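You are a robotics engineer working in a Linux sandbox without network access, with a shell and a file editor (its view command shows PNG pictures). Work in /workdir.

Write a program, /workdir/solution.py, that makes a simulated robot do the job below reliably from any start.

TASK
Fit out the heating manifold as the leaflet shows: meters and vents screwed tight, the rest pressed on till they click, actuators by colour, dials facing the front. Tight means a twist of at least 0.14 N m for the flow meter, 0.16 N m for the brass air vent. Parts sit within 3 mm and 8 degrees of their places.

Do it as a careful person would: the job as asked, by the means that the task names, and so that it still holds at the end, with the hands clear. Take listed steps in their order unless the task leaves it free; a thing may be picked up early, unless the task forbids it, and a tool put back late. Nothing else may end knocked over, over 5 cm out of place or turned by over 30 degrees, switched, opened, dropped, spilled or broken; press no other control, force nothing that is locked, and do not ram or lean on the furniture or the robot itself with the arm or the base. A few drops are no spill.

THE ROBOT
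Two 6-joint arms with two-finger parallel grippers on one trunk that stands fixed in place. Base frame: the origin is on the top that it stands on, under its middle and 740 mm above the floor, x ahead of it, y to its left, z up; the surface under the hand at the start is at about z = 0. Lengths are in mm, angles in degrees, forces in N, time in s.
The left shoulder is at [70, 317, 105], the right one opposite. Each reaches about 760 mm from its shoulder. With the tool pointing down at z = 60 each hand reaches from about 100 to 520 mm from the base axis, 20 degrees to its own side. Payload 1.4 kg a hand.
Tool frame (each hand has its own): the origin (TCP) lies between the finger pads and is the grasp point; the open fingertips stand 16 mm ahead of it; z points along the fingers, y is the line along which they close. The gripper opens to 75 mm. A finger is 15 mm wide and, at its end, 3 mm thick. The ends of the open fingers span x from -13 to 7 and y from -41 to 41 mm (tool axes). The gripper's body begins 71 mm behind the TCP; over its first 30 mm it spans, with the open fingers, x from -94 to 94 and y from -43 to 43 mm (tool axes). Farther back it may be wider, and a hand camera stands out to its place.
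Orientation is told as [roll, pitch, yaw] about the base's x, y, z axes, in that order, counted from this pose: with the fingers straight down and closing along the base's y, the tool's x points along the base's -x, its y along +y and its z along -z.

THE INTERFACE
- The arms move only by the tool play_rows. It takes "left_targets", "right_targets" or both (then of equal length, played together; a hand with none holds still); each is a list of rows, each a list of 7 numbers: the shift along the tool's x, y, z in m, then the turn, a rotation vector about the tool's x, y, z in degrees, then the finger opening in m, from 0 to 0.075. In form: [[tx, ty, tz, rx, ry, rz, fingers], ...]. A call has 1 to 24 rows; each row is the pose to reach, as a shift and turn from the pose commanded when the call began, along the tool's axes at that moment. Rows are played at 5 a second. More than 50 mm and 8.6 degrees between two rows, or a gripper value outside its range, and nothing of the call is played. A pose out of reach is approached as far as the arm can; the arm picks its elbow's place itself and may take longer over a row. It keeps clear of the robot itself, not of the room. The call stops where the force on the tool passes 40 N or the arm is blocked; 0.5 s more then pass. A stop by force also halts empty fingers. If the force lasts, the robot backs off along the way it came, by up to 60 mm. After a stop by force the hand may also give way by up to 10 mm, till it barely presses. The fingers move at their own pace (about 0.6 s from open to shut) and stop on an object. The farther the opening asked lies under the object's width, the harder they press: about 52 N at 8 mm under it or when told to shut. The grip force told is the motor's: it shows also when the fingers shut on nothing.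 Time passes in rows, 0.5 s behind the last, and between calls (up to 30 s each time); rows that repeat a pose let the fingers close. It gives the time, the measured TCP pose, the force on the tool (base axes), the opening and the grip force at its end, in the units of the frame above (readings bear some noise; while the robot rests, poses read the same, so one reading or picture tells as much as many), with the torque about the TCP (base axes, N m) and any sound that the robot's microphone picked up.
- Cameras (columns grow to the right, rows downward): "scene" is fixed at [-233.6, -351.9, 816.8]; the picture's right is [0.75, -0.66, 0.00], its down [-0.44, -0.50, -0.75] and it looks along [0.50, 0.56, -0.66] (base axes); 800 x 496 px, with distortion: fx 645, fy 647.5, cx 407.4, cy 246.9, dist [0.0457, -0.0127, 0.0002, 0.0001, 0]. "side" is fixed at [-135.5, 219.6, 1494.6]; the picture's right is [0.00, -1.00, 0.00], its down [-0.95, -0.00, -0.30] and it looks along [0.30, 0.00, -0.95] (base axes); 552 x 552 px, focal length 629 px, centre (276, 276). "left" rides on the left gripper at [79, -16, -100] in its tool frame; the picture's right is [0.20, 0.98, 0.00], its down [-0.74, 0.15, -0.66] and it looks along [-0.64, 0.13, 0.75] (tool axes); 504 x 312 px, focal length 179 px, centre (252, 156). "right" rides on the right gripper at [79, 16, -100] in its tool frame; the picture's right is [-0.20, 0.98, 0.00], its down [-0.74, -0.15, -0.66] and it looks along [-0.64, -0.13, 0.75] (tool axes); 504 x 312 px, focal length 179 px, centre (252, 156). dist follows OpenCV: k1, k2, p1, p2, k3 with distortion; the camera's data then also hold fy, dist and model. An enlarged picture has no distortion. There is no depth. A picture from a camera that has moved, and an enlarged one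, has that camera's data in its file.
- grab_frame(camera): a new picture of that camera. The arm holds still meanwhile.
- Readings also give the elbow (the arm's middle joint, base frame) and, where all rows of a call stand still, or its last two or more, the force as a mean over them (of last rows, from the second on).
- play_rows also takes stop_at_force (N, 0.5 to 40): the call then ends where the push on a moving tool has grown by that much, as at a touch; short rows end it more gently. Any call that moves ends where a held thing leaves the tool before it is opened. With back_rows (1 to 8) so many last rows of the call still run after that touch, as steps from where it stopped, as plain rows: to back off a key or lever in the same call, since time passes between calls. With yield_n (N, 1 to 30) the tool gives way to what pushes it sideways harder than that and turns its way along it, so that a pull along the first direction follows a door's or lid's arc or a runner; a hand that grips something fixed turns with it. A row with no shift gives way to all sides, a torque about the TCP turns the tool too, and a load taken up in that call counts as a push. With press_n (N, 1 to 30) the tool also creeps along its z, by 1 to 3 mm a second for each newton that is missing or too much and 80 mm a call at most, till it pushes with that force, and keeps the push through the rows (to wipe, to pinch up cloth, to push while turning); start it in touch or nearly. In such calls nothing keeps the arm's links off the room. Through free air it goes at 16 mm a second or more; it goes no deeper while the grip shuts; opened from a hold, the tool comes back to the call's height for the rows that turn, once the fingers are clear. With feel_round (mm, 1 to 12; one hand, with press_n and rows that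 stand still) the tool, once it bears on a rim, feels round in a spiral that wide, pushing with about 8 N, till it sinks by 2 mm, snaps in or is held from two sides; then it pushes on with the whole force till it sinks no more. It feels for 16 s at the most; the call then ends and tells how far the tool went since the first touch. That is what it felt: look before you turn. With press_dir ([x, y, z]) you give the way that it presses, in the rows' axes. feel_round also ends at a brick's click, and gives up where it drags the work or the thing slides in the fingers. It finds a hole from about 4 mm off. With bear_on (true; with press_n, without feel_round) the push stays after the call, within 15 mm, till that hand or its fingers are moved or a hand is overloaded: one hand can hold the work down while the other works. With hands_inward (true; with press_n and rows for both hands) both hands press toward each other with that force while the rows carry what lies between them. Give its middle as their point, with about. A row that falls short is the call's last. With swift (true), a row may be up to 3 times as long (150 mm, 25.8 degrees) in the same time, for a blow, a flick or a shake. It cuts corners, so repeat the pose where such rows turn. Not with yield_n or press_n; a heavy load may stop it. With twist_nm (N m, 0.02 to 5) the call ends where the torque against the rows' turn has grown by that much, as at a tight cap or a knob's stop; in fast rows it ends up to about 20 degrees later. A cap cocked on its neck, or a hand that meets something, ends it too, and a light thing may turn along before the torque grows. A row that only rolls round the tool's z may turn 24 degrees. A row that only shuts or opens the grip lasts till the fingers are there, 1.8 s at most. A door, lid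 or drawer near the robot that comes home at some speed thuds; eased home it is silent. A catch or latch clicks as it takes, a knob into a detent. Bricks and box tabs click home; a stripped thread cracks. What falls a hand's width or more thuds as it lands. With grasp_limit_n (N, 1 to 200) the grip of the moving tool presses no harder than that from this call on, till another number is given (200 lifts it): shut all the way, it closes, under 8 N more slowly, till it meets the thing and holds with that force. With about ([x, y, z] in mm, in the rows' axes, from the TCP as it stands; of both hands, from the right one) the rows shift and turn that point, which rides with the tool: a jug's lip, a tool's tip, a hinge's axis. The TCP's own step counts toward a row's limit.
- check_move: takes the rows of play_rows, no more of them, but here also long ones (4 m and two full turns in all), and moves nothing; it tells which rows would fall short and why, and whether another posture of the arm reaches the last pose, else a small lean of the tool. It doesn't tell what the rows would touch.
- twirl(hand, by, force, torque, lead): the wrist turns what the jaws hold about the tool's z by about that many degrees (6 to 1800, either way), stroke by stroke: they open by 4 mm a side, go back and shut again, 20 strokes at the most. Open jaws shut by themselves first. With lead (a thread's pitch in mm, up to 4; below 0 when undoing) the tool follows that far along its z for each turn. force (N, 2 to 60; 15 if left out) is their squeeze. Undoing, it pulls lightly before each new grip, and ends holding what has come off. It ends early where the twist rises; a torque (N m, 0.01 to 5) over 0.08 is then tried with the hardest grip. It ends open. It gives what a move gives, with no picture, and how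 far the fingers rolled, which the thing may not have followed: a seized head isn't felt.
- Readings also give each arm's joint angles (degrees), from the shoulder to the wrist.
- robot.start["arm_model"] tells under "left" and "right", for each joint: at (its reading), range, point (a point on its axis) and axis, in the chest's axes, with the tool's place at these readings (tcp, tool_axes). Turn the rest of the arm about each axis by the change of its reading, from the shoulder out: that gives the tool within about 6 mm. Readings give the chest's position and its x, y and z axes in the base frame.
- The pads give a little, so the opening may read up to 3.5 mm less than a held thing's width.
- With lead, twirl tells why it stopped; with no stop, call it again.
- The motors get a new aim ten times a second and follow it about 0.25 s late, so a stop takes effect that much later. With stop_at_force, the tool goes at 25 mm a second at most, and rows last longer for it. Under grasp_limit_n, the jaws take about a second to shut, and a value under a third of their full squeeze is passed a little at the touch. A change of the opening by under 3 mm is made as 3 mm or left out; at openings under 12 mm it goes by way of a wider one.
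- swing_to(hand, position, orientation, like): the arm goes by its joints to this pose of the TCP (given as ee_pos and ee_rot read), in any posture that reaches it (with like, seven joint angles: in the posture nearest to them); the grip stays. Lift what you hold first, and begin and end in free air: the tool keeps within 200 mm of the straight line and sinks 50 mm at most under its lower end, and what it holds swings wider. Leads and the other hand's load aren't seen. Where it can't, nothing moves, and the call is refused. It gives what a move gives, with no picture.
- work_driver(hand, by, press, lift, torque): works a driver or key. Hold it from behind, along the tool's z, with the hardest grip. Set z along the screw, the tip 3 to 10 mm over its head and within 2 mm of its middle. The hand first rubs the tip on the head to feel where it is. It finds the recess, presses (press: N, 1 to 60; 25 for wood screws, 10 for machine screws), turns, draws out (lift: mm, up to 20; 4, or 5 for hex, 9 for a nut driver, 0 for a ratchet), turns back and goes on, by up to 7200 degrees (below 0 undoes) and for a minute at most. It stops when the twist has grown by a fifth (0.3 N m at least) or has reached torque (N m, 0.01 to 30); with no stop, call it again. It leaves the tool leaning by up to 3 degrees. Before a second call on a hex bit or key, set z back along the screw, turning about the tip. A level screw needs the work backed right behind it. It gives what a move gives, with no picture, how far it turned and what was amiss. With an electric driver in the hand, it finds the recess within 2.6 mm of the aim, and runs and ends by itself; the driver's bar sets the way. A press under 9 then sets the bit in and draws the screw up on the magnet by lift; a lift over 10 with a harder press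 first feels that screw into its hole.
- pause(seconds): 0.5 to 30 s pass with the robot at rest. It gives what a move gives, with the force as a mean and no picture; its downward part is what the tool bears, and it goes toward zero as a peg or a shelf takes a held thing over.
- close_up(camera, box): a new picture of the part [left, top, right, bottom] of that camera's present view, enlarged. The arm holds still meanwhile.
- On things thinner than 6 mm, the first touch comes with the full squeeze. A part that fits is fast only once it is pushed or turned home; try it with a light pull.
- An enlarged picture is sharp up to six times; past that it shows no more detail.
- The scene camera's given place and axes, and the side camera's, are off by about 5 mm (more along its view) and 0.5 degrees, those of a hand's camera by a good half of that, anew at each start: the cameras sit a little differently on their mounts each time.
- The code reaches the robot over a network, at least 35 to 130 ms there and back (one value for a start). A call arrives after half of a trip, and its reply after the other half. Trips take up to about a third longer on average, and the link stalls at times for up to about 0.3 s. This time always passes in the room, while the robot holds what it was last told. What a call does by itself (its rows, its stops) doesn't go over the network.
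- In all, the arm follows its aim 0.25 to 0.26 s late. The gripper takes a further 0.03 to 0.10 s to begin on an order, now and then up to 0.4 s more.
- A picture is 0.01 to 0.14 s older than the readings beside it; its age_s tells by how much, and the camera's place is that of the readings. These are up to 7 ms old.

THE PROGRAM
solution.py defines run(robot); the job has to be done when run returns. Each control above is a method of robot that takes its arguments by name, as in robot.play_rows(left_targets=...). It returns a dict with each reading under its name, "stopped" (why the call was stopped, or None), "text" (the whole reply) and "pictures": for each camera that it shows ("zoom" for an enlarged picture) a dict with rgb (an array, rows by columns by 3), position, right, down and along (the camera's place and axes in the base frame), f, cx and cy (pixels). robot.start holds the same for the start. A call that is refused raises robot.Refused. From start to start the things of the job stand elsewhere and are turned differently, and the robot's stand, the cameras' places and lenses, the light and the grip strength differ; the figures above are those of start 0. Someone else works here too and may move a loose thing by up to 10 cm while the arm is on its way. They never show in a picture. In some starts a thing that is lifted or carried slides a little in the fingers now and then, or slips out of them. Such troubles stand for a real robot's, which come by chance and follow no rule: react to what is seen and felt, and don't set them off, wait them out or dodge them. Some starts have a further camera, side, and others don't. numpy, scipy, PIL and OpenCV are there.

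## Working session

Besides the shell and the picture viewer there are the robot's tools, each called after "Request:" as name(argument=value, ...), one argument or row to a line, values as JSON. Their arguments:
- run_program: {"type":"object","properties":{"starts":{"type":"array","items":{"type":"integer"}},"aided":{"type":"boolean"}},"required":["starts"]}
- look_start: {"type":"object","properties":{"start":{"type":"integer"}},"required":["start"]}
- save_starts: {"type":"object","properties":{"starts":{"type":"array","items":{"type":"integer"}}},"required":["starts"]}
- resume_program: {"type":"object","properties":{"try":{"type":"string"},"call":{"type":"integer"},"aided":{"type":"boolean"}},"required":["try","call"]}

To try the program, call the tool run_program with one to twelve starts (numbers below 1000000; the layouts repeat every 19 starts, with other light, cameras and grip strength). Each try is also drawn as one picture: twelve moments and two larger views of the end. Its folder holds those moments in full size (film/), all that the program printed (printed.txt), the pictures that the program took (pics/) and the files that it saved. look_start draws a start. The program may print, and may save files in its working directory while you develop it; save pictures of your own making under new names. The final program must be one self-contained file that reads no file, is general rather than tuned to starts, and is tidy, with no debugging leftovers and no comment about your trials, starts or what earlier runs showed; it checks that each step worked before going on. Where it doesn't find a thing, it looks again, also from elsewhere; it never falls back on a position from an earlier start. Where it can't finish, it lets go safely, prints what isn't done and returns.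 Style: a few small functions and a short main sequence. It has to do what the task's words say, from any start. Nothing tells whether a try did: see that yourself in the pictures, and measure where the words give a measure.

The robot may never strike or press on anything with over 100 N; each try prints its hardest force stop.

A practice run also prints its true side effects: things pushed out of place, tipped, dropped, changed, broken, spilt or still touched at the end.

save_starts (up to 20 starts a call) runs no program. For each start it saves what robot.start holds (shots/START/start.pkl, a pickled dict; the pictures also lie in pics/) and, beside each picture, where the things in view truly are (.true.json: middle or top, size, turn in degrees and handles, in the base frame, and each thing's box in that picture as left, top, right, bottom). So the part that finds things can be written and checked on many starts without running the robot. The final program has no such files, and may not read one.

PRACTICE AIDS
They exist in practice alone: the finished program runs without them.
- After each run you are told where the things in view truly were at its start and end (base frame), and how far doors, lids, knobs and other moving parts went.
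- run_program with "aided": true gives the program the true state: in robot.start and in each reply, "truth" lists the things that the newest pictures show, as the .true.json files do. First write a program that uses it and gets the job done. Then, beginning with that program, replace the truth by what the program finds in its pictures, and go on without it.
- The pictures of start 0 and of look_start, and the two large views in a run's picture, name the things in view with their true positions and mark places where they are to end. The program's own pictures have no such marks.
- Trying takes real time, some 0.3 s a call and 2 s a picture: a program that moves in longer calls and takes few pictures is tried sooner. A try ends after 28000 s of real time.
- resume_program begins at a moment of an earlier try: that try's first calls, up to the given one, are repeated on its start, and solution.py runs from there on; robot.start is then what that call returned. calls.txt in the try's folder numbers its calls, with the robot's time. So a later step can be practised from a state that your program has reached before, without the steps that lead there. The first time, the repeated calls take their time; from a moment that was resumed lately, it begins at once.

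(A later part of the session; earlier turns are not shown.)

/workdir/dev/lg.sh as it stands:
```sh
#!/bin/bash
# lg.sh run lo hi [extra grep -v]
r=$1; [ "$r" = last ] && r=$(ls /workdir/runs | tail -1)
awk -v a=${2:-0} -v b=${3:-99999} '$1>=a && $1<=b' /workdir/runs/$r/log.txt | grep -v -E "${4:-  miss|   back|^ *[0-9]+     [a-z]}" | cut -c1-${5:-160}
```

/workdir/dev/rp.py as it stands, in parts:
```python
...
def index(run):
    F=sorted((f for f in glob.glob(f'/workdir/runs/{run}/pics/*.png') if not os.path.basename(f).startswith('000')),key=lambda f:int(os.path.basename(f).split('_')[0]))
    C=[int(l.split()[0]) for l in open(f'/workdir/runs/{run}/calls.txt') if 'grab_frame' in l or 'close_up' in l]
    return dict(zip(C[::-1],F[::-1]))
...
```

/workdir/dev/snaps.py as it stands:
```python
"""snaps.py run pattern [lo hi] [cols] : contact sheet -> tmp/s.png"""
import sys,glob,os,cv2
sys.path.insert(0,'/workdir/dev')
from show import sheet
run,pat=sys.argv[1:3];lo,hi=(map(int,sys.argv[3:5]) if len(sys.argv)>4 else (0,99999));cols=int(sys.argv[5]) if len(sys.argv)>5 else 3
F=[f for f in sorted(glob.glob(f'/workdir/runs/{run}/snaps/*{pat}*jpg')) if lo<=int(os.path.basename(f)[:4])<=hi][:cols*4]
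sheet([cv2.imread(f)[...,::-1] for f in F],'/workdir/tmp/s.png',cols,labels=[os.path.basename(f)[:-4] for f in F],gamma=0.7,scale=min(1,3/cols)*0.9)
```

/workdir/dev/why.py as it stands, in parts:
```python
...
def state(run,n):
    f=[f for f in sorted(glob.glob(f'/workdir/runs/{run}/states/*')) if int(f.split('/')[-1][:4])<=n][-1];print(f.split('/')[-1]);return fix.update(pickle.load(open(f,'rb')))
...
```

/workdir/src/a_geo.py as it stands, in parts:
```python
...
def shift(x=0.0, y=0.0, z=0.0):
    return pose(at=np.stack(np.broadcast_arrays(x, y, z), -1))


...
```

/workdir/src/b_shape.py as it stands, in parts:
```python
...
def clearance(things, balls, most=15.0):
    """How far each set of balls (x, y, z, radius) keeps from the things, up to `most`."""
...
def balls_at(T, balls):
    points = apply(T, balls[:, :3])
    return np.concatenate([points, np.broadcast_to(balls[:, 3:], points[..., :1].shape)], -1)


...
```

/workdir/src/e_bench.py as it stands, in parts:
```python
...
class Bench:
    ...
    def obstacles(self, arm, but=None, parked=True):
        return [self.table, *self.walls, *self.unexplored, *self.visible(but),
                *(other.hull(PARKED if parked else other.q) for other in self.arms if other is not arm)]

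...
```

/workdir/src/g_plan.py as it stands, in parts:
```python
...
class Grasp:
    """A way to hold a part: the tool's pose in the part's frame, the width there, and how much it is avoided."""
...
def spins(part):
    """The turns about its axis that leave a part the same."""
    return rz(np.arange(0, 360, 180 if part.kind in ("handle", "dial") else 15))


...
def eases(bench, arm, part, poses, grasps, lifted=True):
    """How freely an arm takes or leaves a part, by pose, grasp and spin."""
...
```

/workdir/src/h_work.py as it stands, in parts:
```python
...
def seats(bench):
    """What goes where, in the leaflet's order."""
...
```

```bash
cd /workdir; sed -n 1,300p src/h_work.py
```

```text
from g_plan import *
# ---------------------------------------------------------------- looking closely


def about(point, T):
    """The motion T as made about a point."""
    return shift(*point) @ T @ shift(*-point)


def any_pose(arm, part, starts, offsets, spread, things=()):
    """Like refine, for a part in close pictures, from poses that differ widely; each is tried at some offsets."""
    whole, trial, tries = arm.look(), Thing(part.lifted_solids if part is arm.held else part.solids), []
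    for trial.T in starts:
        scores = rate_poses(whole, trial, offsets @ trial.T, 2, whole.gripper, 3)
        tries.append((scores.max(), offsets[scores.argmax()] @ trial.T))
    tries = [part.T] + [T for _, T in sorted(tries, key=lambda t: -t[0])[:400] if has_room(part, T, things)][:30]
    view, others, fits = arm.zoom(apply(np.array(tries), part.points).reshape(-1, 3)), [*things, *whole.gripper], []
    for trial.T in tries:
        trial.T, support = refine([view], trial, [5, 4, 3, 2, 1.5, 1, 0.7], spread, others)
        fits.append((support * len(outline(trial, view.T[:3, 3], 2, others)[0]) ** 0.5, trial.T, support))
    snap("any " + part.name, view, [Thing(trial.solids, max(fits, key=lambda fit: fit[0])[1])], others)  # DBG
    return max(fits, key=lambda fit: fit[0])[1:]


def tumbled(part):
    """A part turned in all ways, with the middle of its bulk at the origin."""
    return pose(Rotation.random(2500 if part.kind == "dial" else 400, random_state=0).as_matrix()) @ shift(*-part.bulk)


def loose_fits(bench, arm, part, whole):
    """Fits of a loose part to close pictures, with the support that each has to spare: first as it was,
    then in any of its rests, then leaning in any way."""
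    things, seen = bench.visible(part), Thing(part.solids, part.T)
    others = [*things, *whole.gripper]
    x, y, yaw = grid(range(-12, 13, 2), range(-12, 13, 2), [0] if all_round(part, part.T) else range(-20, 21, 5))
    poses = shift(x, y) @ about(part.centre(), rz(yaw)) @ part.T
    seen.T = poses[(rate_poses(whole, seen, poses, 2, others, 3) - np.hypot(x, y) / 400).argmax()]
    view = arm.zoom(seen.corners())
    T, support = refine([view], seen, [4, 3, 2, 1, 0.7], [4, 4, 2.5, 0.3, 0.3, 8], others)
    snap("inspect " + part.name, view, [Thing(part.solids, T)], others)  # DBG
    yield T, support - (0.3 if racked(part.T) else 0.4)
    resting = np.concatenate([rz(np.arange(0, 360, 6)) @ T @ shift(*-part.bulk) for T in RESTS[part.kind]])
    place, offsets = apply(part.T, part.bulk), shift(*grid(*[np.arange(-38.5, 39, 3.5)] * 2))
    for turns, tilt in () if racked(part.T) else ((resting, 0.3), (tumbled(part), 12)):
        heights = -apply(turns, part.points)[..., 2].min(1)
        x, y = (place + np.outer(heights - place[2], unit(whole.T[:3, 3] - place)))[:, :2].T
        T, support = any_pose(arm, part, shift(x, y, heights) @ turns, offsets, [4, 4, 3, tilt, tilt, 12], things)
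        yield T, support - 0.5


def inspect(bench, arm, part):
    """Fits a loose part's pose to close pictures, and tells whether it has hardly changed.

    If they don't show the part, it is lost; once it is found again, a poorer fit will do.
    """
    whole, likeness = arm.look(), []
    for T, spare in loose_fits(bench, arm, part, whole):
        likeness.append(np.divide(*colour_evidence(whole, Thing(part.solids, T), bench.visible(part))))
        moved, turned = norm(apply(T, part.middle) - part.centre()), norm(to_twist(T @ inv(part.T))[3:])
        log("  inspect", part.name, spare, likeness[-1], apply(T, part.middle) - part.centre(), to_twist(T @ inv(part.T))[3:])  # DBG
        if spare + 0.1 * part.doubted > 0 and (likeness[-1] > 0 or racked(T) or spare > 0.2 and moved < 20):
            part.T, part.doubted = T, False
            return moved < 9 and turned < 13
        if len(likeness) == 2 and max(likeness) < 0:
            break
    raise Lost(f"the {part.name} is not where it was")


def see_held(arm):
    """Fits the held part's pose in the fingers to close pictures."""
    part, tool = arm.held, arm.tool()
    others, whole = [arm.gripper()], arm.look()
    x, z, pitch = grid(range(-8, 9, 2), range(-8, 13, 2), range(-28, 29, 4))
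    poses = tool @ shift(x, 0, z) @ about(np.array([0, 0, 6.0]), ry(pitch)) @ arm.hold
    rates = rate_poses(whole, Thing(part.lifted_solids, part.T), poses, 1.5, others, 3) - np.sqrt(x ** 2 + z ** 2 + pitch ** 2 / 4) / 120
    guesses = np.array([part.T, poses[np.where(pitch == 0, rates, -9).argmax()], poses[rates.argmax()]])
    view = arm.zoom(apply(guesses, part.points).reshape(-1, 3))
    fits = [refine([view], Thing(part.lifted_solids, T), [3, 2, 1, 0.7], [2, 1.5, 2, 1.5, 4, 1.5], others, tool) for T in guesses]
    T, support = max(fits, key=lambda fit: fit[1] - angle_between(fit[0][:3, 2], part.T[:3, 2]) / 100)
    log("  held", support, to_twist(inv(tool) @ T @ inv(arm.hold)), "of", *[f[1] for f in fits], pitch[rates.argmax()])  # DBG
    snap("held " + part.name, view, [Thing(part.lifted_solids, T)], others)  # DBG
    if support > 0.35:
        part.T, arm.hold = T, inv(tool) @ T
    elif not arm.grasp.by_wall:
        x, z = grid(*[range(-12, 13, 3)] * 2)
        starts = shift(*apply(part.T, part.bulk)) @ tumbled(part)
        T, support = any_pose(arm, part, starts, tool @ shift(x, 0, z) @ inv(tool), [4, 4, 4, 12, 12, 12])
        log("  held anyhow", support, to_twist(inv(tool) @ T @ inv(arm.hold)))  # DBG
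        if support > 0.6:
            part.T, arm.hold = T, inv(tool) @ T
            raise Setback(f"the {part.name} has turned in the fingers")


def see_seat(bench, arm, seat):
    """Corrects the arm's place by close pictures of the manifold round a seat."""
    views = [arm.zoom(seat[:3, 3] + box((-50, 0, 50), (-70, 0, 70), (-15, 25)), 0), arm.look()]
    others = [arm.gripper(), *(part for part in bench.parts if part.seated or part is arm.held)]
    T, support = refine(views, bench.manifold, [5, 3, 2, 1, 0.7], [4, 4, 4, 0.4, 0.4, 0.4], others)
    log("  seat", support, apply(T @ inv(bench.manifold.T), seat[:3, 3]) - seat[:3, 3])  # DBG
    snap("seat", views[0], [Thing(bench.manifold.solids, T)], others)  # DBG
    if support < 0.4:
        raise Setback("the manifold is not seen well")
    arm.local = bench.manifold.T @ inv(T) @ arm.local
    arm.take(arm.reply)


def look_at(bench, part, sides=(UP,)):
    """Takes a hand camera to where it sees a part closely from one of some sides; gives that arm."""
    point, choices = apply(part.T, part.bulk), []
    for arm in bench.arms:
        pool = bench.lookouts(arm)
        eyes, distance = arm.camera(pool)[:, :3, 3], in_sight(arm, pool, point + box(*[(-20, 20)] * 3)).mean(1)
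        _, free = cast([*bench.visible(part), *POSTS], point, eyes)
        worth = np.exp(12 * (unit(eyes - point) @ unit(np.array(sides)).T).max(1)) / np.maximum(distance, 150) * np.where(free > distance, 1, 0.1)
        choices.append((worth.max(), arm, pool[worth.argmax()]))
    worth, arm, q = max(choices, key=lambda choice: choice[0])
    if not worth:
        raise Setback(f"the {part.name} can't be seen")
    bench.travel(arm, q)
    return arm


def see_stem(bench, dial):
    """Looks from the side at a dial that leans on something, as it hides its stem from above."""
    arm = look_at(bench, dial, [0.8 * UP + side * dial.T[:3, 0] for side in (1, -1)])
    roll, pitch = grid(range(-30, 31, 3), (-8, 0, 8))
    starts = dial.T @ about(dial.bulk, rx(roll) @ ry(pitch))
    T, support = any_pose(arm, dial, starts, shift(*grid(*[range(-9, 10, 3)] * 2)), [4, 4, 3, 8, 8, 8], bench.visible(dial))
    log("  stem", support, to_twist(shift(*-dial.bulk) @ inv(dial.T) @ T @ shift(*dial.bulk)), "lean", angle_between(T[:3, 2], UP))  # DBG
    if support > 0.45:
        dial.T = T


def search(bench, part, near):
    """Looks for a part round a place, then all over the bench, and has a close look at whatever is like it."""
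    for arm in bench.arms:
        arm.grip(75)
    x, y = np.mgrid[-120:121:20, -120:121:20]
    views, part.T, part.doubted = [], None, False
    for points, most, count in ((np.dstack([x + near[0], y + near[1], 0 * x + 10]), 4, 2), (cells(bench, 10, 12), 14, 8)):
        tour(bench, points, views, most, 1)
        found = sightings(bench, views, cache(partial(top_view, bench, views)), part, 4 + count)
        for _, part.T in sorted(found, key=lambda entry: -entry[0])[:count]:
            log("  maybe", part.name, part.centre().round(), _)  # DBG
            with suppress(Setback):
                inspect(bench, look_at(bench, part), part)
                part.doubted = True
                return
        part.T = None


# ---------------------------------------------------------------- moving the parts


class Lost(Setback):
    """The part in work is not where it was thought to be."""


def close_on(arm, part, grasp, T):
    """Brings the open fingers round a part along the tool, and grips it."""
    back = max(BACK, lift_of(part, part.T) - 15)
    arm.way_out = T @ shift(z=-back)
    arm.settle(T @ shift(z=12 - back), arm.way_out, 1.2)
    arm.line(T, 4)
    log("   at", to_twist(inv(T) @ arm.tool()))  # DBG
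    if (inv(T) @ arm.tool())[2, 3] < -9:
        raise Setback("the fingers are held up")
    arm.grip(0)
    log("  grip", arm.width, "for", grasp.width, arm.reply[arm.name + "_grasp_force"])  # DBG
    if not -6 < arm.width - grasp.width < 4:
        raise (Setback if part.seated and arm.width > 5 else Lost)(f"the fingers missed the {part.name}")
    arm.held, arm.hold, arm.grasp, arm.taken_at = part, inv(T) @ part.T, grasp, T


def release(arm):
    """Lets go of the held part where it is and takes the fingers away."""
    part, arm.held = arm.held, None
    T = arm.tool()
    arm.grip(opening_for(arm.grasp.width, part.T))
    arm.way_out = T @ shift(z=-max(BACK, lift_of(part, part.T) - 15))
    arm.withdraw()


def pick(bench, part, arm, grasp, T):
    tool = inv(part.T) @ T
    arm.grip(roomy_opening(bench, arm, part, grasp, T))
    bench.travel(arm, arm.reaching(T @ shift(z=-BACK - 5)))
    if not inspect(bench, arm, part):
        return
    T, lift = part.T @ tool, lift_of(part, part.T)
    close_on(arm, part, grasp, T)
    arm.way_out = shift(z=lift) @ T if lift else arm.way_out
    arm.withdraw()


def shove(bench, part, arm, T, move):
    """Shoves a part over the table with the shut fingers, which press a little if they are set on its top."""
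    bench.bad_poses.append(T)
    arm.grip(0, 10)
    bench.travel(arm, arm.reaching(T @ shift(z=-BACK)))
    before, on_top = part.centre(), apply(T, (0, 0, 16))[2] > part.centre()[2]
    if not inspect(bench, arm, part):
        return bench.bad_poses.pop()
    T = shift(*(part.centre() - before)) @ T
    arm.way_out = T @ shift(z=-BACK)
    arm.settle(T @ shift(z=-8), T @ shift(z=-22), 1.5)
    arm.line(shift(z=-6 * on_top) @ T, 3)
    start = apply(arm.tool(), arm.point())
    for beyond, depth in ((0, 6), (15, 5), (30, 4)):
        arm.line(shift(*beyond * unit(move[:2, 3]), -depth * on_top) @ move @ T, 4)
        gone = apply(arm.tool(), arm.point()) - start
        log("  dragged", gone, "for", move[:3, 3], "z", arm.tool()[2, 3] - T[2, 3], "top" if on_top else "push", arm.reply[arm.name + "_ft_force"])  # DBG
        if norm(gone[:2] - move[:2, 3]) < 13:
            break
    part.T, arm.lead = shift(*0.85 * gone[:2]) @ part.T, np.zeros(6)
    arm.play([arm.q])
    arm.way_out = shift(z=8) @ arm.tool() @ shift(z=-BACK)
    arm.withdraw()
    inspect(bench, arm, part)


def set_down(bench, arm, P):
    part, T = arm.held, P @ inv(arm.hold)
    bench.bad_poses.append(T)
    bench.travel(arm, arm.reaching(T @ shift(z=-BACK)))
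    see_held(arm)
    T = P @ inv(arm.hold)
    arm.way_out = T @ shift(z=-BACK)
    arm.settle(shift(z=10) @ T, shift(z=22) @ T, 2)
    arm.line(shift(z=-2.5) @ T, 3)
    log("  down", to_twist(inv(P) @ part.T))  # DBG
    if height(part, P) > 9:
        raise Setback(f"something lies under the {part.name}")
    bench.bad_poses.pop()
    part.T = shift(*(part.T - P)[:2, 3]) @ P
    release(arm)


def put_back(bench, arm):
    """Leaves the held part where it was taken."""
    T = shift(z=3) @ arm.taken_at
    above = shift(z=25) @ T if racked(T @ arm.hold) else T @ shift(z=-BACK)
    bench.travel(arm, arm.reaching(above))
    arm.settle(between(above, T, 10)[0], above, 2)
    arm.line(T, 3)
    arm.held.T = arm.taken_at @ inv(arm.grasp.tool)
    release(arm)


def height(part, seat):
    return part.T[2, 3] - seat[2, 3]


def on_axis(part, seat, rise=0):
    """The pose of a part at a height over its seat, with the turn that it has."""
    return shift(z=rise) @ seat @ rz(heading((inv(seat) @ part.T)[:3, 0]))


def press(arm, seat, forces):
    """Presses the held part down with each force in turn for as long as it sinks, till it clicks."""
    part, lead = arm.held, arm.lead
    T = on_axis(part, seat) @ inv(arm.hold)
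    for force in forces:
        before = np.inf
        while not arm.clicked() and -8 < height(part, seat) < before - 3:
            before, arm.lead = height(part, seat), lead + arm.strain(force)
            arm.line(shift(z=before - 5) @ T, 3)
            log("   push", force, (part.T - seat)[:3, 3], arm.reply[arm.name + "_ft_force"])  # DBG
    arm.lead = lead
    arm.line(shift(z=height(part, seat)) @ T, 4)


def put_on(bench, arm, seat):
    """Lines the held part up over its seat and lowers it till it is engaged."""
    part, edges = arm.held, EDGES[arm.held.kind]

    def above(rise):
        return shift(z=rise) @ seat @ inv(arm.hold)

    bench.bad_poses.append(above(0))
    bench.travel(arm, arm.reaching(above(lift_of(part, seat)), arm.point()))
    for nudge in (0, 1, -1, 2, -2):
        arm.way_out = above(lift_of(part, seat))
        arm.settle(above(edges[0] + 10), above(edges[0] + 22), 8)
        arm.lead = arm.aim - arm.q
        see_seat(bench, arm, seat)
        see_held(arm)
        aside = shift(*nudge * 1.2 * unit((arm.camera() - seat)[:2, 3]))
        for edge in edges:
            arm.settle(aside @ above(edge + 4), aside @ above(edge + 16), 0.6)
            arm.line(aside @ above(edge - 10), 3)
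            log("  lowered", (part.T - seat)[:3, 3], "tilt", angle_between(part.T[:3, 2], UP), arm.reply[arm.name + "_ft_force"])  # DBG
            if height(part, seat) > edge - 4:
                break
        if part.kind in THREADED:
            part.seated = thread_caught(bench, arm, seat)
        else:
            press(arm, seat, (0, 4, 7))
            log("  rests", (part.T - seat)[:3, 3])  # DBG
            part.seated = arm.clicked() or -4 < height(part, seat) < edges[-1] - 3.2
```

```bash
cd /workdir; sed -n 300,572p src/h_work.py
```

```text
            part.seated = arm.clicked() or -4 < height(part, seat) < edges[-1] - 3.2
        if part.seated:
            return bench.bad_poses.clear()
        arm.withdraw()
    raise Setback(f"the {part.name} does not go on")


# ---------------------------------------------------------------- fastening

TIGHT, TURNING_GRIP = 0.22, dict(meter=44, vent=25)


def free_arc(bench, arm, seat):
    """How far the hand can turn the held part on its seat, either way from where it is."""
    grasp = Grasp(inv(arm.hold), arm.grasp.width)
    free = eases(bench, arm, arm.held, [on_axis(arm.held, seat)], [grasp], lifted=False)[0, 0]
    free = free > min(3, free[0] - 1)
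    return [15 * sign * np.argmin(np.r_[free[::sign][sign > 0:][:12], False]) for sign in (1, -1)]


def swivel(arm, seat, T, start, end, **options):
    """Takes the tool along an arc about a seat's axis; the angles count from the pose T."""
    angles = np.linspace(start, end, int(abs(end - start) / 7) + 2)[1:]
    return arm.follow(about(seat[:3, 3], rz(angles)) @ T, **options)


def thread_caught(bench, arm, seat):
    """Gives a lowered part its first turn, and tries it with a light pull."""
    part = arm.held
    swivel(arm, seat, arm.tool(arm.aim - arm.lead), 0, max(free_arc(bench, arm, seat)[1], -120))
    T, before = on_axis(part, seat, EDGES[part.kind][0]) @ inv(arm.hold), height(part, seat)
    log("  turned", (part.T - seat)[:3, 3], arm.reply[arm.name + "_wrist_torque"])  # DBG
    arm.way_out = shift(z=25) @ T
    arm.line(shift(z=14) @ T, 3)
    caught = height(part, seat) - before < 3.5
    log("  pulled", height(part, seat) - before, arm.reply[arm.name + "_ft_force"])  # DBG
    if caught:
        arm.line(T, 4)
    return caught


def regrasp(bench, part, seat):
    """Grips a part that is on its seat from above."""
    grasps = [grasp for grasp in GRASPS[part.kind] if grasp.steep and not grasp.cost]
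    ease = np.array([eases(bench, arm, part, [part.T], grasps, lifted=False)[0] for arm in bench.arms])
    k, g, spin = np.unravel_index(ease.argmax(), ease.shape)
    take_seated(bench, bench.arms[k], part, grasps[g], part.T @ spins(part)[spin] @ grasps[g].tool)
    return bench.arms[k]


def take_seated(bench, arm, part, grasp, T):
    bench.bad_poses.append(T)
    arm.grip(roomy_opening(bench, arm, part, grasp, T))
    bench.travel(arm, arm.reaching(T @ shift(z=-max(BACK, lift_of(part, part.T) - 15))))
    see_seat(bench, arm, part.T)
    close_on(arm, part, grasp, T)
    bench.bad_poses.pop()


def tighten(bench, arm, seat):
    """Screws the held part down, stroke by stroke, till two strokes running end at the twist that makes it tight."""
    part, angle, stops = arm.held, 0, 0
    start, end = free_arc(bench, arm, seat)
    start, end = min(start, max(end, -60) + 135), max(end, min(start, 60) - 135)
    T = on_axis(part, seat, 4) @ inv(arm.hold)
    log("  arc", start, end)  # DBG
    for _ in range(2400 // max(start - end, 30)):
        arm.held = None
        arm.grip(arm.grasp.width + 10)
        swivel(arm, seat, T, angle, start)
        log("   back", to_twist(inv(about(seat[:3, 3], rz(start)) @ T) @ arm.tool()))  # DBG
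        arm.grip(0, TURNING_GRIP[part.kind])
        if arm.width < arm.grasp.width - 6:
            raise Lost(f"the {part.name} has left its port")
        arm.held = part
        stops = stops + 1 if swivel(arm, seat, T, start, end, twist_nm=TIGHT) else 0
        angle = heading((arm.tool() @ inv(T))[:3, 0])
        log("   stroke", _, stops, angle, arm.width, arm.reply[arm.name + "_wrist_torque"], arm.reply[arm.name + "_ft_force"])  # DBG
        if stops == 2:
            return
    raise Setback(f"the {part.name} does not get tight")


def turn_dial(bench, part, seat):
    """Turns a dial in its socket till it is as the seat has it; gives the arm that holds it then."""
    grasps = [grasp for grasp in GRASPS["dial"] if grasp.tool[2, 2] < -0.7 and not grasp.cost]
    by_faces = np.array([[grasp.width < 20] for grasp in grasps])
    for attempt in range(4):
        yaw, tries = heading((inv(seat) @ part.T)[:3, 0]), []
        for arm, end in product(bench.arms, (-yaw, 360 * np.sign(yaw) - yaw)):
            angles = np.linspace(0, end, 25)
            ease = np.minimum.accumulate(eases(bench, arm, part, part.T @ rz(angles), grasps, lifted=False))
            worth = np.minimum(ease, 5) * 100 + ease * 3 + 30 * by_faces - abs(end - angles)[:, None, None] - abs(end) / 20
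            worth[-1] += 40 + 100 * attempt
            k, g, spin = np.unravel_index(worth.argmax(), worth.shape)
            tries.append((worth.max(), arm, grasps[g], spins(part)[spin], angles[k], k == 24))
        _, arm, grasp, spin, angle, arrived = max(tries, key=lambda t: t[0])
        log("  turn dial", yaw, angle, _, GRASPS["dial"].index(grasp))  # DBG
        T = part.T @ spin @ grasp.tool
        take_seated(bench, arm, part, grasp, T)
        swivel(arm, seat, T, 0, angle, twist_nm=0.3)
        log("  turned", to_twist(inv(seat) @ part.T))  # DBG
        if arrived:
            return arm
        leave_seated(arm, seat)
    raise Setback("the dial can't be turned to the front")


def leave_seated(arm, seat):
    part = arm.held
    part.T = on_axis(part, seat, np.clip(height(part, seat), 0, 8))
    release(arm)


def fasten(bench, part, seat):
    """Screws or presses home a part that is on its seat."""
    arm = next((arm for arm in bench.arms if arm.held), None)
    if arm and (part.kind == "dial" or not (arm.grasp.steep or arm.clicked())):
        arm = leave_seated(arm, seat)
    arm = arm or (turn_dial(bench, part, seat) if part.kind == "dial" else regrasp(bench, part, seat))
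    if part.kind in THREADED:
        tighten(bench, arm, seat)
    else:
        press(arm, seat, (10, 17, 23, 28, 32))
    leave_seated(arm, seat)
    if part.kind == "dial" and not faces_front(bench, part, seat):
        raise Setback("the dial does not face the front")
    if stands_high(bench, arm, part, seat) if part.kind in THREADED else not arm.clicked():
        raise Setback(f"the {part.name} is not home")
    part.T, part.fitted = on_axis(part, seat), True


def stands_high(bench, arm, part, seat):
    """Whether a close picture shows a part well above its seat."""
    see_seat(bench, arm, seat)
    part.T = on_axis(part, seat)
    view, others = arm.zoom(part.corners()), [*bench.visible(part), arm.gripper()]
    T, support = refine([view], part, [4, 3, 2, 1, 0.7], [0.7, 0.7, 4, 1, 1, 6], others)
    log("  check", part.name, support, to_twist(inv(seat) @ T))  # DBG
    snap("check " + part.name, view, [Thing(part.solids, T)], others)  # DBG
    return support > 0.55 and T[2, 3] - seat[2, 3] > 3.5


def faces_front(bench, dial, seat):
    """Looks at a dial in its socket from the front, and tells whether its printed side is turned straight there."""
    arm = look_at(bench, dial, [2 * UP - seat[:3, 0]])
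    see_seat(bench, arm, seat)
    view, others, level = arm.zoom(dial.corners(), 16), [bench.manifold, arm.gripper()], shift(z=height(dial, seat)) @ seat
    T, support = max((refine([view], Thing(dial.solids, level @ rz(yaw)), [4, 3, 2, 1, 0.7], [1, 1, 4, 1, 1, 15], others)
                      for yaw in range(-80, 81, 20)), key=lambda fit: fit[1])
    y, z = np.mgrid[-12:12:0.4, 39:63:0.4]
    grey = sample(view.smooth, view.project(apply(T, np.dstack([0 * y - 7, y, z])))).mean(-1)
    printed, yaw = np.mean(grey < 0.8 * cv2.GaussianBlur(grey, (0, 0), 4)) > 0.015, heading((inv(seat) @ T)[:3, 0])
    log("  check dial", support, to_twist(inv(seat) @ T), "thought", heading((inv(seat) @ dial.T)[:3, 0]), "print", 100 * np.mean(grey < 0.8 * cv2.GaussianBlur(grey, (0, 0), 4)), "eye", apply(inv(seat), arm.camera()[:3, 3]).round() - (0, 0, 51))  # DBG
    snap("check dial", view, [Thing(dial.solids, T)], others)  # DBG
    dial.T = level @ rz(yaw + 180 * (abs(yaw) < 25 and not printed))
    return printed and abs(yaw) < 4.5


# ---------------------------------------------------------------- the job


def seats(bench):
    """What goes where, in the leaflet's order."""
    front, rear = (bench.manifold.T @ bar for bar in BARS)
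    return ([("meter", front @ shift(0, y, 86)) for y in PORTS]
            + [("collar", front @ shift(0, y, 83.2)) for y in PORTS]
            + [("vent", bar @ shift(0, VENT_Y, 86)) for bar in (front, rear)]
            + [(f"{colour} actuator", rear @ shift(0, y, 88.6)) for y, colour in zip(PORTS, bench.zones)]
            + [(f"{colour} handle", bar @ shift(0, VALVE_Y, 90.7) @ rz(90)) for colour, bar in (("blue", rear), ("red", front))]
            + [("dial", bar @ shift(0, DIAL_Y, 84.5)) for bar in (rear, front)])


def fetch(bench, part, seat):
    """Picks a part up, or first shoves it into the open."""
    if part.kind == "dial" and part.T[2, 2] > 0.7:
        see_stem(bench, part)
    ease, *plan = plan_pick(bench, part, seat)
    log(" pick", part.name, part.centre(), ease, plan[0].name, GRASPS[part.kind].index(plan[1]))  # DBG
    if ease < 4 and not lift_of(part, part.T):
        shove_ease, *shove_plan = plan_shove(bench, part)
        log(" drag", shove_ease)  # DBG
        if shove_ease > (-9 if ease < -1 else ease + 1):
            return shove(bench, part, *shove_plan)
    if ease < -1:
        raise Lost(f"the {part.name} is out of reach")
    bench.bad_poses.append(plan[-1])
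    pick(bench, part, *plan)
    bench.bad_poses.pop()


def deliver(bench, arm, seat):
    """Takes the held part to its seat, or to a place where it can be gripped better."""
    see_held(arm)
    takes = np.array([[20 if other is arm else -99] for other in bench.arms])
    ease, _, _, P = route(bench, arm.held, seat, [Grasp(inv(arm.hold), arm.grasp.width)], takes)
    log(" deliver", ease, P[:3, 3])  # DBG
    if ease < -2:
        put_back(bench, arm)
        raise Setback("the part sits badly in the fingers")
    (put_on if P[2, 3] > 75 else set_down)(bench, arm, P)


def recover(bench, part, seat, trouble):
    """Frees the hands after a setback, and looks for the part if it is lost."""
    lost = isinstance(trouble, Lost)
    for arm in bench.arms:
        with suppress(Setback):
            if arm.held and (arm.width < arm.grasp.width - 6 or "left the tool" in str(trouble)):
                arm.held, lost = None, True
            if arm.held and part.seated:
                leave_seated(arm, seat)
            if not arm.held and arm.way_out is not None and arm.opening < 1 < arm.width:
                arm.grip(min(arm.width + 12, 75))
            arm.withdraw()
    if lost:
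        part.seated = False
        with suppress(Setback):
            search(bench, part, seat[:3, 3] if part.T is None else part.centre())


def install(bench, name, seat):
    """Gets one part onto its seat and fast; tells whether that worked."""
    spare = [part for part in bench.parts if part.name == name and not part.fitted]
    part, setbacks = max(spare, key=lambda part: -99 if part.T is None else pick_ease(bench, part, part.T)), 0
    part = next((p for p in spare if p.seated or any(a.held is p for a in bench.arms)), part)  # DBG
    log("==", name)  # DBG
    bench.sounds.clear()
    for _ in range(30):
        holder = next((arm for arm in bench.arms if arm.held), None)
        keep(name, bench)  # DBG
        try:
            if part.T is None:
                raise Lost(f"the {name} has not been seen")
            elif part.seated:
                fasten(bench, part, seat)
                return True
            elif holder:
                deliver(bench, holder, seat)
            else:
                fetch(bench, part, seat)
        except Setback as trouble:
            log("!! SETBACK", trouble)  # DBG
            recover(bench, part, seat, trouble)
            setbacks += 1
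            if setbacks > 10:
                break
    return False


def clear_hands(bench):
    """Leaves the hands empty and out of the way."""
    for arm in bench.arms:
        with suppress(Setback):
            if arm.held:
                put_back(bench, arm)
    for arm in bench.arms:
        with suppress(Setback):
            bench.park(arm)


def run(robot):
    bench = Bench(robot)
    try:
        survey(bench)
    except Setback as trouble:
        print(f"Nothing is fitted: {trouble}.")
        return
    todo = seats(bench)
    while todo and install(bench, *todo[0]):
        del todo[0]
    clear_hands(bench)
    print(f"Not fitted: {', '.join(name for name, _ in todo)}." if todo else "All parts are fitted.")
```

```bash
cd /workdir; grep -n "SIGHT_LINE" src/*.py; cat dev/why.py; ls runs | tail -15; bash dev/lg.sh 057_start56 1040 1110 2>/dev/null | cut -c1-150 | head -50
```

```text
src/b_shape.py:199:SIGHT_LINE = np.linspace((60, 12, -100, 6), (28, 5, -44, 6), 4)
src/g_plan.py:60:    blind[k] = clearance(things, balls_at(T[k], SIGHT_LINE * (1, arm.side, 1, 1)), 1) < 0
import sys;sys.path[:0]=['/workdir/src','/workdir/dev']
from h_work import *
import pickle,glob,fix
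def state(run,n):
    f=[f for f in sorted(glob.glob(f'/workdir/runs/{run}/states/*')) if int(f.split('/')[-1][:4])<=n][-1];print(f.split('/')[-1]);return fix.update(pickle.load(open(f,'rb')))
def name(b,o): return getattr(o,'name',None) or next((n for n in('table','manifold','rack','leaflet') if getattr(b,n) is o),'wall/arm')
def near(b,a,part,T,op,n=3):
    q=a.reaching(T);B=a.balls(q,op);R=[]
    for o in b.obstacles(a,part):
        c=clearance([o],B[:,None],15);R.append((c.min(),name(b,o),apply(inv(T),B[c.argmin(),:3]).round()))
    return 'q',q.round(),'res',reserve(q).round(),'self',a.self_gaps(q[None],op).round(),[(round(c,1),nm,x) for c,nm,x in sorted(R,key=lambda r:r[0])[:n] if c<15]
def best(b,part,T,G=None,n=3,**k):
    G=G or GRASPS[part.kind];E=np.array([eases(b,a,part,[T],G,**k)[0] for a in b.arms])
    for i in np.argsort(-E.ravel())[:n]:
        a,g,s=np.unravel_index(i,E.shape);X=T@spins(part)[s]@G[g].tool
        print(b.arms[a].name,'g',GRASPS[part.kind].index(G[g]),'s',s,round(E[a,g,s],1),'y',X[:3,1].round(2),'z',X[:3,2].round(2),*near(b,b.arms[a],part,X,opening_for(G[g].width,T)))
052_start52
052_start58
052_start60
052_start61
052_start65
053_start65
054_start0
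055_start0
056_start52
057_start53
057_start54
057_start55
057_start56
057_start77
057_start79
1040   held 0.72 [-0.6  0.1  1.   0.   0.3 -0.2] of 0.72 0.72 0.72 0.00
1045   down [ 1.9  0.7  1.6  0.7 -0.3  0.4]
1047  pick yellow actuator [545.8 -13.3  26. ] 10.42 left 6
1051   inspect yellow actuator 0.44 0.05 [-1.6 -0.4  3.2] [-0.1 -0.2  0.5]
1058    at [ 1.8 -0.7  0.2  0.   0.1 -0.1]
1059   grip 40.40 for 42 49.60
1062   held 0.65 [-1.8  0.4  1.   0.   0.9  0.2] of 0.65 0.65 0.65 0.00
1062  deliver 10.87 [374.7  54.1 128.8]
1067   seat 0.18 [-0.5 -0.2  1.1]
1067 !! SETBACK the manifold is not seen well
1070   held 0.59 [ 0.2 -0.1  0.6  0.1  1.5 -0. ] of 0.59 0.51 0.44 4.00
1070  deliver 10.53 [374.7  54.1 128.8]
1075   seat 0.28 [ 0.7 -0.5  1.3]
1075 !! SETBACK the manifold is not seen well
1078   held 0.59 [ 0.1  0.  -0.1  0.1  0.1  0. ] of 0.59 0.59 0.52 4.00
1078  deliver 7.48 [374.7  54.1 128.8]
1083   seat 0.22 [-1.  -0.2  1.6]
1083 !! SETBACK the manifold is not seen well
1086   held 0.58 [ 0.   0.  -0.   0.1  0.   0. ] of 0.58 0.58 0.58 0.00
1086  deliver 9.82 [379.4 541.1   0. ]
1089   held 0.82 [-0.7  0.   0.6  0.1 -0.3  0.3] of 0.82 0.82 0.82 0.00
1094   down [ 2.2  2.6  1.1  0.7 -0.4  0.2]
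1096  pick yellow actuator [381.5 543.7  26. ] 11.36 left 3
1100   inspect yellow actuator 0.58 0.71 [-0.  -0.8  2.7] [0.1 0.1 0.4]
1105    at [ 0.3 -0.7 -1.  -0.2  0.2 -0.1]
1106   grip 40.80 for 42 50.00
1109   held 0.92 [-0.3  0.1  0.2 -0.1 -0.3  0. ] of 0.92 0.92 0.92 0.00
1109  deliver 11.72 [374.7  54.1 128.8]
```

```bash
cd /workdir; cat src/d_arm.py
```

```text
from c_sight import *
# ---------------------------------------------------------------- the arms

DOWN = pose(np.diag([-1.0, 1, -1]))
LOWEST, HIGHEST = np.array([[-148, -88, 2, -88, 2, -118], [173, 118, 175, 88, 178, 118]])
STIFFNESS = np.array([80, 80, 80, 10, 10, 10]) * 1000.0
ERROR_SPREAD = np.array([15, 15, 15, 2, 2, 0.01] + [3] * 6 + [2, 2, 2, 0.3, 0.3, 0.3])
PARKED = np.array([0, -30, 85, 80, 90, 0.0])
WRIST = np.array([(0, 0, 0, 48), (55, 0, -74, 38)], float)
FOREARM = np.array([(x, 0, 55, 42) for x in (0, 50, 100, 150, 200)], float)
POSTS = [Thing([Solid("dark", points)], np.eye(4)) for points in (
    lathe([(57, 0), (57, 57)], sides=12), np.r_[lathe([(47, 0)], sides=12), lathe([(47, 700)], shift(-235), 12)],
    *(lathe([(50, 0), (50, 140)], shift(60, y), 12) for y in (-300, 300)))]
STAND = POSTS + [block((-48, 48), (-116, 116), (0, 55), shift(60, y)) for y in (-300, 300)]


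class Setback(Exception):
    """A step did not work out and has to be tried anew."""


def links(side, q):
    """The frames of an arm's links and its tool, seen from its foot; side is 1 right and -1 left."""
    q = np.moveaxis(q, -1, 0)
    frames = [shift(z=105) @ rz(side * q[0])]
    for joint in (shift(20) @ ry(q[1]), shift(z=264) @ ry(q[2] - 90), shift(245, 0, 60) @ ry(q[3] - 90),
                  shift(z=-74) @ rx(side * (90 - q[4])), rz(-side * q[5]), shift(-44, 0, -166.3) @ DOWN):
        frames.append(frames[-1] @ joint)
    return frames


def solve_joints(side, T):
    """The joint angles that put the tool at T, seen from the arm's foot; NaN where it is too far."""
    x, y, z = np.moveaxis(apply(T, (-44, 0, -166.3)), -1, 0)
    azimuth = np.arctan2(y, x)
    M = rz(-np.degrees(azimuth)) @ T @ DOWN
    pitch, roll, yaw = (np.arctan2(M[..., 0, 2], M[..., 2, 2]), np.arcsin(np.clip(M[..., 1, 2], -1, 1)),
                        np.arctan2(M[..., 1, 0], M[..., 1, 1]))
    out, up = np.hypot(x, y) - 20 + 74 * np.sin(pitch), z - 105 + 74 * np.cos(pitch)
    bend = (out ** 2 + up ** 2 - 264 ** 2 - 252.24 ** 2) / (2 * 264 * 252.24)
    bend = np.arccos(np.where(abs(bend) < 1, bend, np.nan))
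    shoulder = np.arctan2(out, up) - np.arctan2(252.24 * np.sin(bend), 264 + 252.24 * np.cos(bend))
    elbow = bend + np.radians(13.76)
    wrist = (pitch - shoulder - elbow) % (2 * np.pi) - np.pi
    return np.degrees(np.stack([side * azimuth, shoulder, elbow, wrist, np.pi / 2 + side * roll, -side * yaw], -1))


def outreach(q):
    """How far the wrist is ahead of the arm's upright axis, where the arm can't be steered by poses."""
    shoulder, elbow, wrist = np.moveaxis(np.radians(np.cumsum(q[..., 1:4], -1)), -1, 0)
    return 20 + 264 * np.sin(shoulder) + 245 * np.sin(elbow) - 60 * np.cos(elbow) + 74 * np.sin(wrist)


def reserve(q):
    """How far a posture keeps from the joints' limits, the stretched elbow and the aligned wrist."""
    room = np.minimum(q - LOWEST - (0, 0, 22, 0, 8, 0), HIGHEST - q - (0, 0, 0, 0, 8, 0)).min(-1)
    return np.nan_to_num(np.minimum(room, outreach(q) / 4 - 10), nan=-99)


def between(A, B, mm=30, degrees=7):
    """Evenly spaced poses after A up to B."""
    twist = to_twist(inv(A) @ B)
    count = int(np.ceil(max(norm(twist[:3]) / mm, norm(twist[3:]) / degrees, 1)))
    return np.array([A @ from_twist(twist * k / count) for k in range(1, count + 1)])


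class Arm:
    """One arm, whose poses are true ones.

    `error` holds how its foot, joints and camera differ from the readings, `local` what a close look
    has added to that, and `lead` how far its joints have to be aimed past their goal.
    """

    def __init__(self, robot, name, sounds):
        self.robot, self.name, self.sounds, self.side = robot, name, sounds, 1 if name == "right" else -1
        self.foot = shift(60, -300 * self.side)
        self.error, self.local, self.lead = np.zeros(18), np.eye(4), np.zeros(6)
        self.held = self.hold = self.grasp = self.taken_at = self.way_out = None
        self.opening = 75.0
        self.take(robot.start)
        self.aim = self.q.copy()
        self.lens = robot.start["pictures"][name]
        self.mount = inv(self.as_read(self.q)) @ camera_pose(self.lens)

    def take(self, reply):
        turn = Rotation.from_euler("xyz", reply[self.name + "_ee_rot"], degrees=True).as_matrix()
        fine = solve_joints(self.side, inv(self.foot) @ pose(turn, reply[self.name + "_ee_pos"]) @ DOWN)
        rough = np.delete(reply[self.name + "_joint angles"], 2)
        self.q = fine if abs(fine - rough).max() < 2 else rough
        self.reply, self.width = reply, reply[self.name + "_width"]
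        if self.held:
            self.held.T = self.tool() @ self.hold

    def call(self, control, **arguments):
        try:
            reply = getattr(self.robot, control)(**arguments)
        except self.robot.Refused as refusal:
            raise Setback(refusal)
        self.sounds += re.findall("snap|pop", "".join(re.findall("heard.*", reply["text"])))
        return reply

    def clicked(self):
        """Whether the part in work has been heard to snap on, and not to pop off since."""
        return self.sounds[-1:] == ["snap"]

    def as_read(self, q):
        return self.foot @ links(self.side, q)[-1]

    def base(self):
        return self.local @ self.foot @ from_twist(self.error[:6])

    def tool(self, q=None):
        return self.base() @ links(self.side, (self.q if q is None else q) + self.error[6:12])[-1]

    def camera(self, q=None):
        return self.tool(q) @ self.mount @ from_twist(self.error[12:])

    def joints(self, T):
        """The joint readings at a true tool pose."""
        return solve_joints(self.side, inv(self.base()) @ T) - self.error[6:12]

    def reaching(self, T, pivot=(0, 0, 0)):
        """Like joints, but the tool leans outward a little about a point of it where the wrist would pass its limit."""
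        q, lean = self.joints(T), 0
        axes = pose(at=apply(T, pivot)) @ rz(self.side * np.nan_to_num(q[..., 0]))
        upright = inv(axes) @ T
        for _ in range(3):
            lean = np.clip(lean + 0.8 * (np.nan_to_num(q[..., 3]) - HIGHEST[3] + 4), 0, 10)
            q = self.joints(axes @ ry(-lean) @ upright)
        return q

    def hand(self, opening):
        housing = balls_at(self.mount, CAMERA_HOUSING)
        return np.r_[finger_balls(opening), HAND, housing, np.linspace((0, 0, -113, 13), housing.mean(0), 6)[:-1]]

    def balls(self, q, opening, load=np.zeros((0, 4))):
        """Balls that fill the forearm, the wrist, the hand and its load in some postures."""
        frames = [self.base() @ F for F in links(self.side, q + self.error[6:12])]
        return np.concatenate([balls_at(frames[2], FOREARM), balls_at(frames[3], WRIST),
                               balls_at(frames[6], np.r_[self.hand(opening), load])], -2)

    def self_gaps(self, q, opening):
        """How far the hand keeps from the stand and the upper arm, by the readings, in some postures."""
        frames = [self.foot @ F for F in links(self.side, q)]
        hand = self.hand(opening)
        x, y, z = np.moveaxis(apply(inv(frames[1]) @ frames[6], hand[:, :3]), -1, 0)
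        from_arm = np.sqrt(x ** 2 + y ** 2 + (z - np.clip(z, 0, 264)) ** 2) - hand[:, 3] - 43
        return np.minimum(from_arm.min(1), clearance(STAND, balls_at(frames[6], hand), 25))

    def hull(self, q):
        """The room that the arm takes in a posture."""
        balls = np.r_[self.balls(q, 75), [(*apply(self.foot, (0, 0, 105)), 50)]]
        corners = balls[:, None, :3] + balls[:, None, 3:] * box((-1, 1), (-1, 1), (-1, 1))
        return Thing([Solid("dark", corners.reshape(-1, 3))], np.eye(4))

    def gripper(self):
        return Thing(gripper_solids(self.width), self.tool())

    def spaced(self, postures, mm=40, degrees=7.5):
        """These postures, the first one left out, with others between them where they lie far apart."""
        steps = []
        for a, b in zip(postures, postures[1:]):
            poses = self.as_read(np.linspace(a, b, 9))
            moves = np.array([to_twist(T) for T in inv(poses[:-1]) @ poses[1:]])
            count = 8 * max(norm(moves[:, :3], axis=1).max() / mm, norm(moves[:, 3:], axis=1).max() / degrees)
            steps += list(np.linspace(a, b, int(count) + 2)[1:])
        return np.array(steps)

    def play(self, postures, opening=None, **options):
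        """Goes through postures with the joints moving evenly; tells whether a stop that was asked for came."""
        if not np.isfinite(postures).all():
            raise Setback("a pose is out of reach")
        self.opening = self.opening if opening is None else opening
        steps = self.spaced([self.aim, *np.clip(postures, LOWEST + 0.5, HIGHEST - 0.5)])
        for batch in np.split(steps, range(24, len(steps), 24)):
            twists = [to_twist(T) for T in inv(self.as_read(self.aim)) @ self.as_read(batch)]
            rows = [[*twist[:3] / 1000, *twist[3:], self.opening / 1000] for twist in twists]
            self.take(self.call("play_rows", **{self.name + "_targets": rows}, **options))
            self.aim, reply = batch[-1], self.reply
            if reply["stopped"] or "out of reach" in reply["text"]:
                self.rest()
                if "torque grew" in str(reply["stopped"]):
                    return True
                raise Setback(reply["stopped"] or "a pose is out of reach")
        return False

    def rest(self):
        """Makes the commanded pose the one that the arm stands at, if need be after backing off."""
        for _ in range(4):
            try:
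                self.take(self.call("swing_to", hand=self.name, position=self.reply[self.name + "_ee_pos"],
                                    orientation=self.reply[self.name + "_ee_rot"]))
                break
            except Setback:
                self.take(self.call("play_rows", **{self.name + "_targets": [[0, 0, -0.012, 0, 0, 0, self.opening / 1000]]}))
        self.aim, self.lead = self.q.copy(), np.zeros(6)

    def point(self):
        """The point in the tool's frame that matters most: the held part's foot, or the fingers' ends."""
        return self.hold[:3, 3] if self.held else np.array([0, 0, 10.0])

    def follow(self, poses, **options):
        return self.play(self.reaching(poses, self.point()) + self.lead, **options)

    def line(self, T, mm=15, **options):
        """Moves the tool straight to T."""
        return self.follow(between(self.tool(self.aim - self.lead), T, mm), **options)

    def settle(self, T, start, within):
        """Learns the lead with which the tool arrives at T when it comes from start."""
        for gain, slack, most in ((1, 1, 20), (0.7, 1, 11), (0.6, 1.3, 9), (0.5, 1.8, 9), (0.4, 2.5, 9)):
            self.follow(np.r_[between(self.tool(self.aim - self.lead), start, 6), [start]])
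            self.line(T, 3)
            miss = apply(T, self.point()) - apply(self.tool(), self.point())
            log("   miss", miss)  # DBG
            if norm(miss * (1, 1, 0.4)) < within * slack:
                return
            if norm(miss) > 20 or miss @ unit((T - start)[:3, 3]) > most:
                raise Setback("the hand is held up")
            self.lead = self.lead + gain * (self.reaching(T, self.point()) - self.q)

    def strain(self, force):
        """The lead with which the tool pushes straight down with a force."""
        heights = apply(self.tool(self.q + np.r_[np.eye(6), -np.eye(6)] / 2), self.point())[:, 2]
        return np.degrees(np.degrees(heights[6:] - heights[:6]) * force / STIFFNESS)

    def grip(self, opening, force=200):
        self.play([self.aim], opening, grasp_limit_n=force)

    def withdraw(self):
        """Takes the hand out of a tight place the way that it came."""
        way_out, self.way_out = self.way_out, None
        if way_out is not None:
            self.line(way_out, 6)

    def view(self, picture):
        view = View(picture, self.camera())
        view.gripper = [self.gripper()]
        return view

    def look(self):
        return self.view(self.call("grab_frame", camera=self.name)["pictures"][self.name])

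    def zoom(self, points, margin=10):
        """An enlarged view of those of the points that are in sight."""
        whole = self.view(self.lens)
        pixels = whole.project(points)
        pixels = pixels[whole.shows(pixels)]
        if not len(pixels):
            return self.look()
        low, high = pixels.min(0) - margin, pixels.max(0) + margin
        size = whole.size * np.clip(((high - low) / whole.size).max(), 1 / 6, 1)
        corner = np.clip((low + high - size) / 2, 0, whole.size - size)
        box = [int(v) for v in (*corner, *(corner + size))]
        return self.view(self.call("close_up", camera=self.name, box=box)["pictures"]["zoom"])
```

```bash
cd /workdir; cat > tmp/t7.py <<'E'
import sys;sys.path[:0]=['/workdir/dev']
from why import *
b=state('057_start56',1062);a=next(a for a in b.arms if a.held);S=seats(b);seat=S[[n for n,_ in S].index(a.held.name)][1]
g=Grasp(inv(a.hold),a.grasp.width);E=eases(b,a,a.held,[seat],[g])[0,0];print(E.round(1))
k=E.argmax();T=seat@spins(a.held)[k]@g.tool
things=b.obstacles(a,a.held)
for rise in (0,22):
  B=balls_at((shift(z=rise)@T)[None],SIGHT_LINE*(1,a.side,1,1));print(rise,[clearance(things,B[:,i:i+1],20).round() for i in range(4)])
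print(T.round(2))
E
python tmp/t7.py; python dev/snaps.py 057_start56 seat 1062 1120 2
```

```text
1060_yellow_actuator.pkl
[-98.3 -98.3 -98.3 -98.3 -98.3 -98.3 -98.3 -98.3 -98.3 -98.3 -98.3 -98.3 -98.3 -98.3 -98.3 -98.3 -98.3   7.6   8.4   8.2   4.9 -98.3 -98.3 -98.3]
0 [array([20.]), array([20.]), array([1.]), array([-6.])]
22 [array([20.]), array([20.]), array([20.]), array([15.])]
[[  0.    1.   -0.  374.7]
 [  0.7  -0.   -0.7  54.1]
 [ -0.7  -0.   -0.7 168.8]
 [  0.    0.    0.    1. ]]
```

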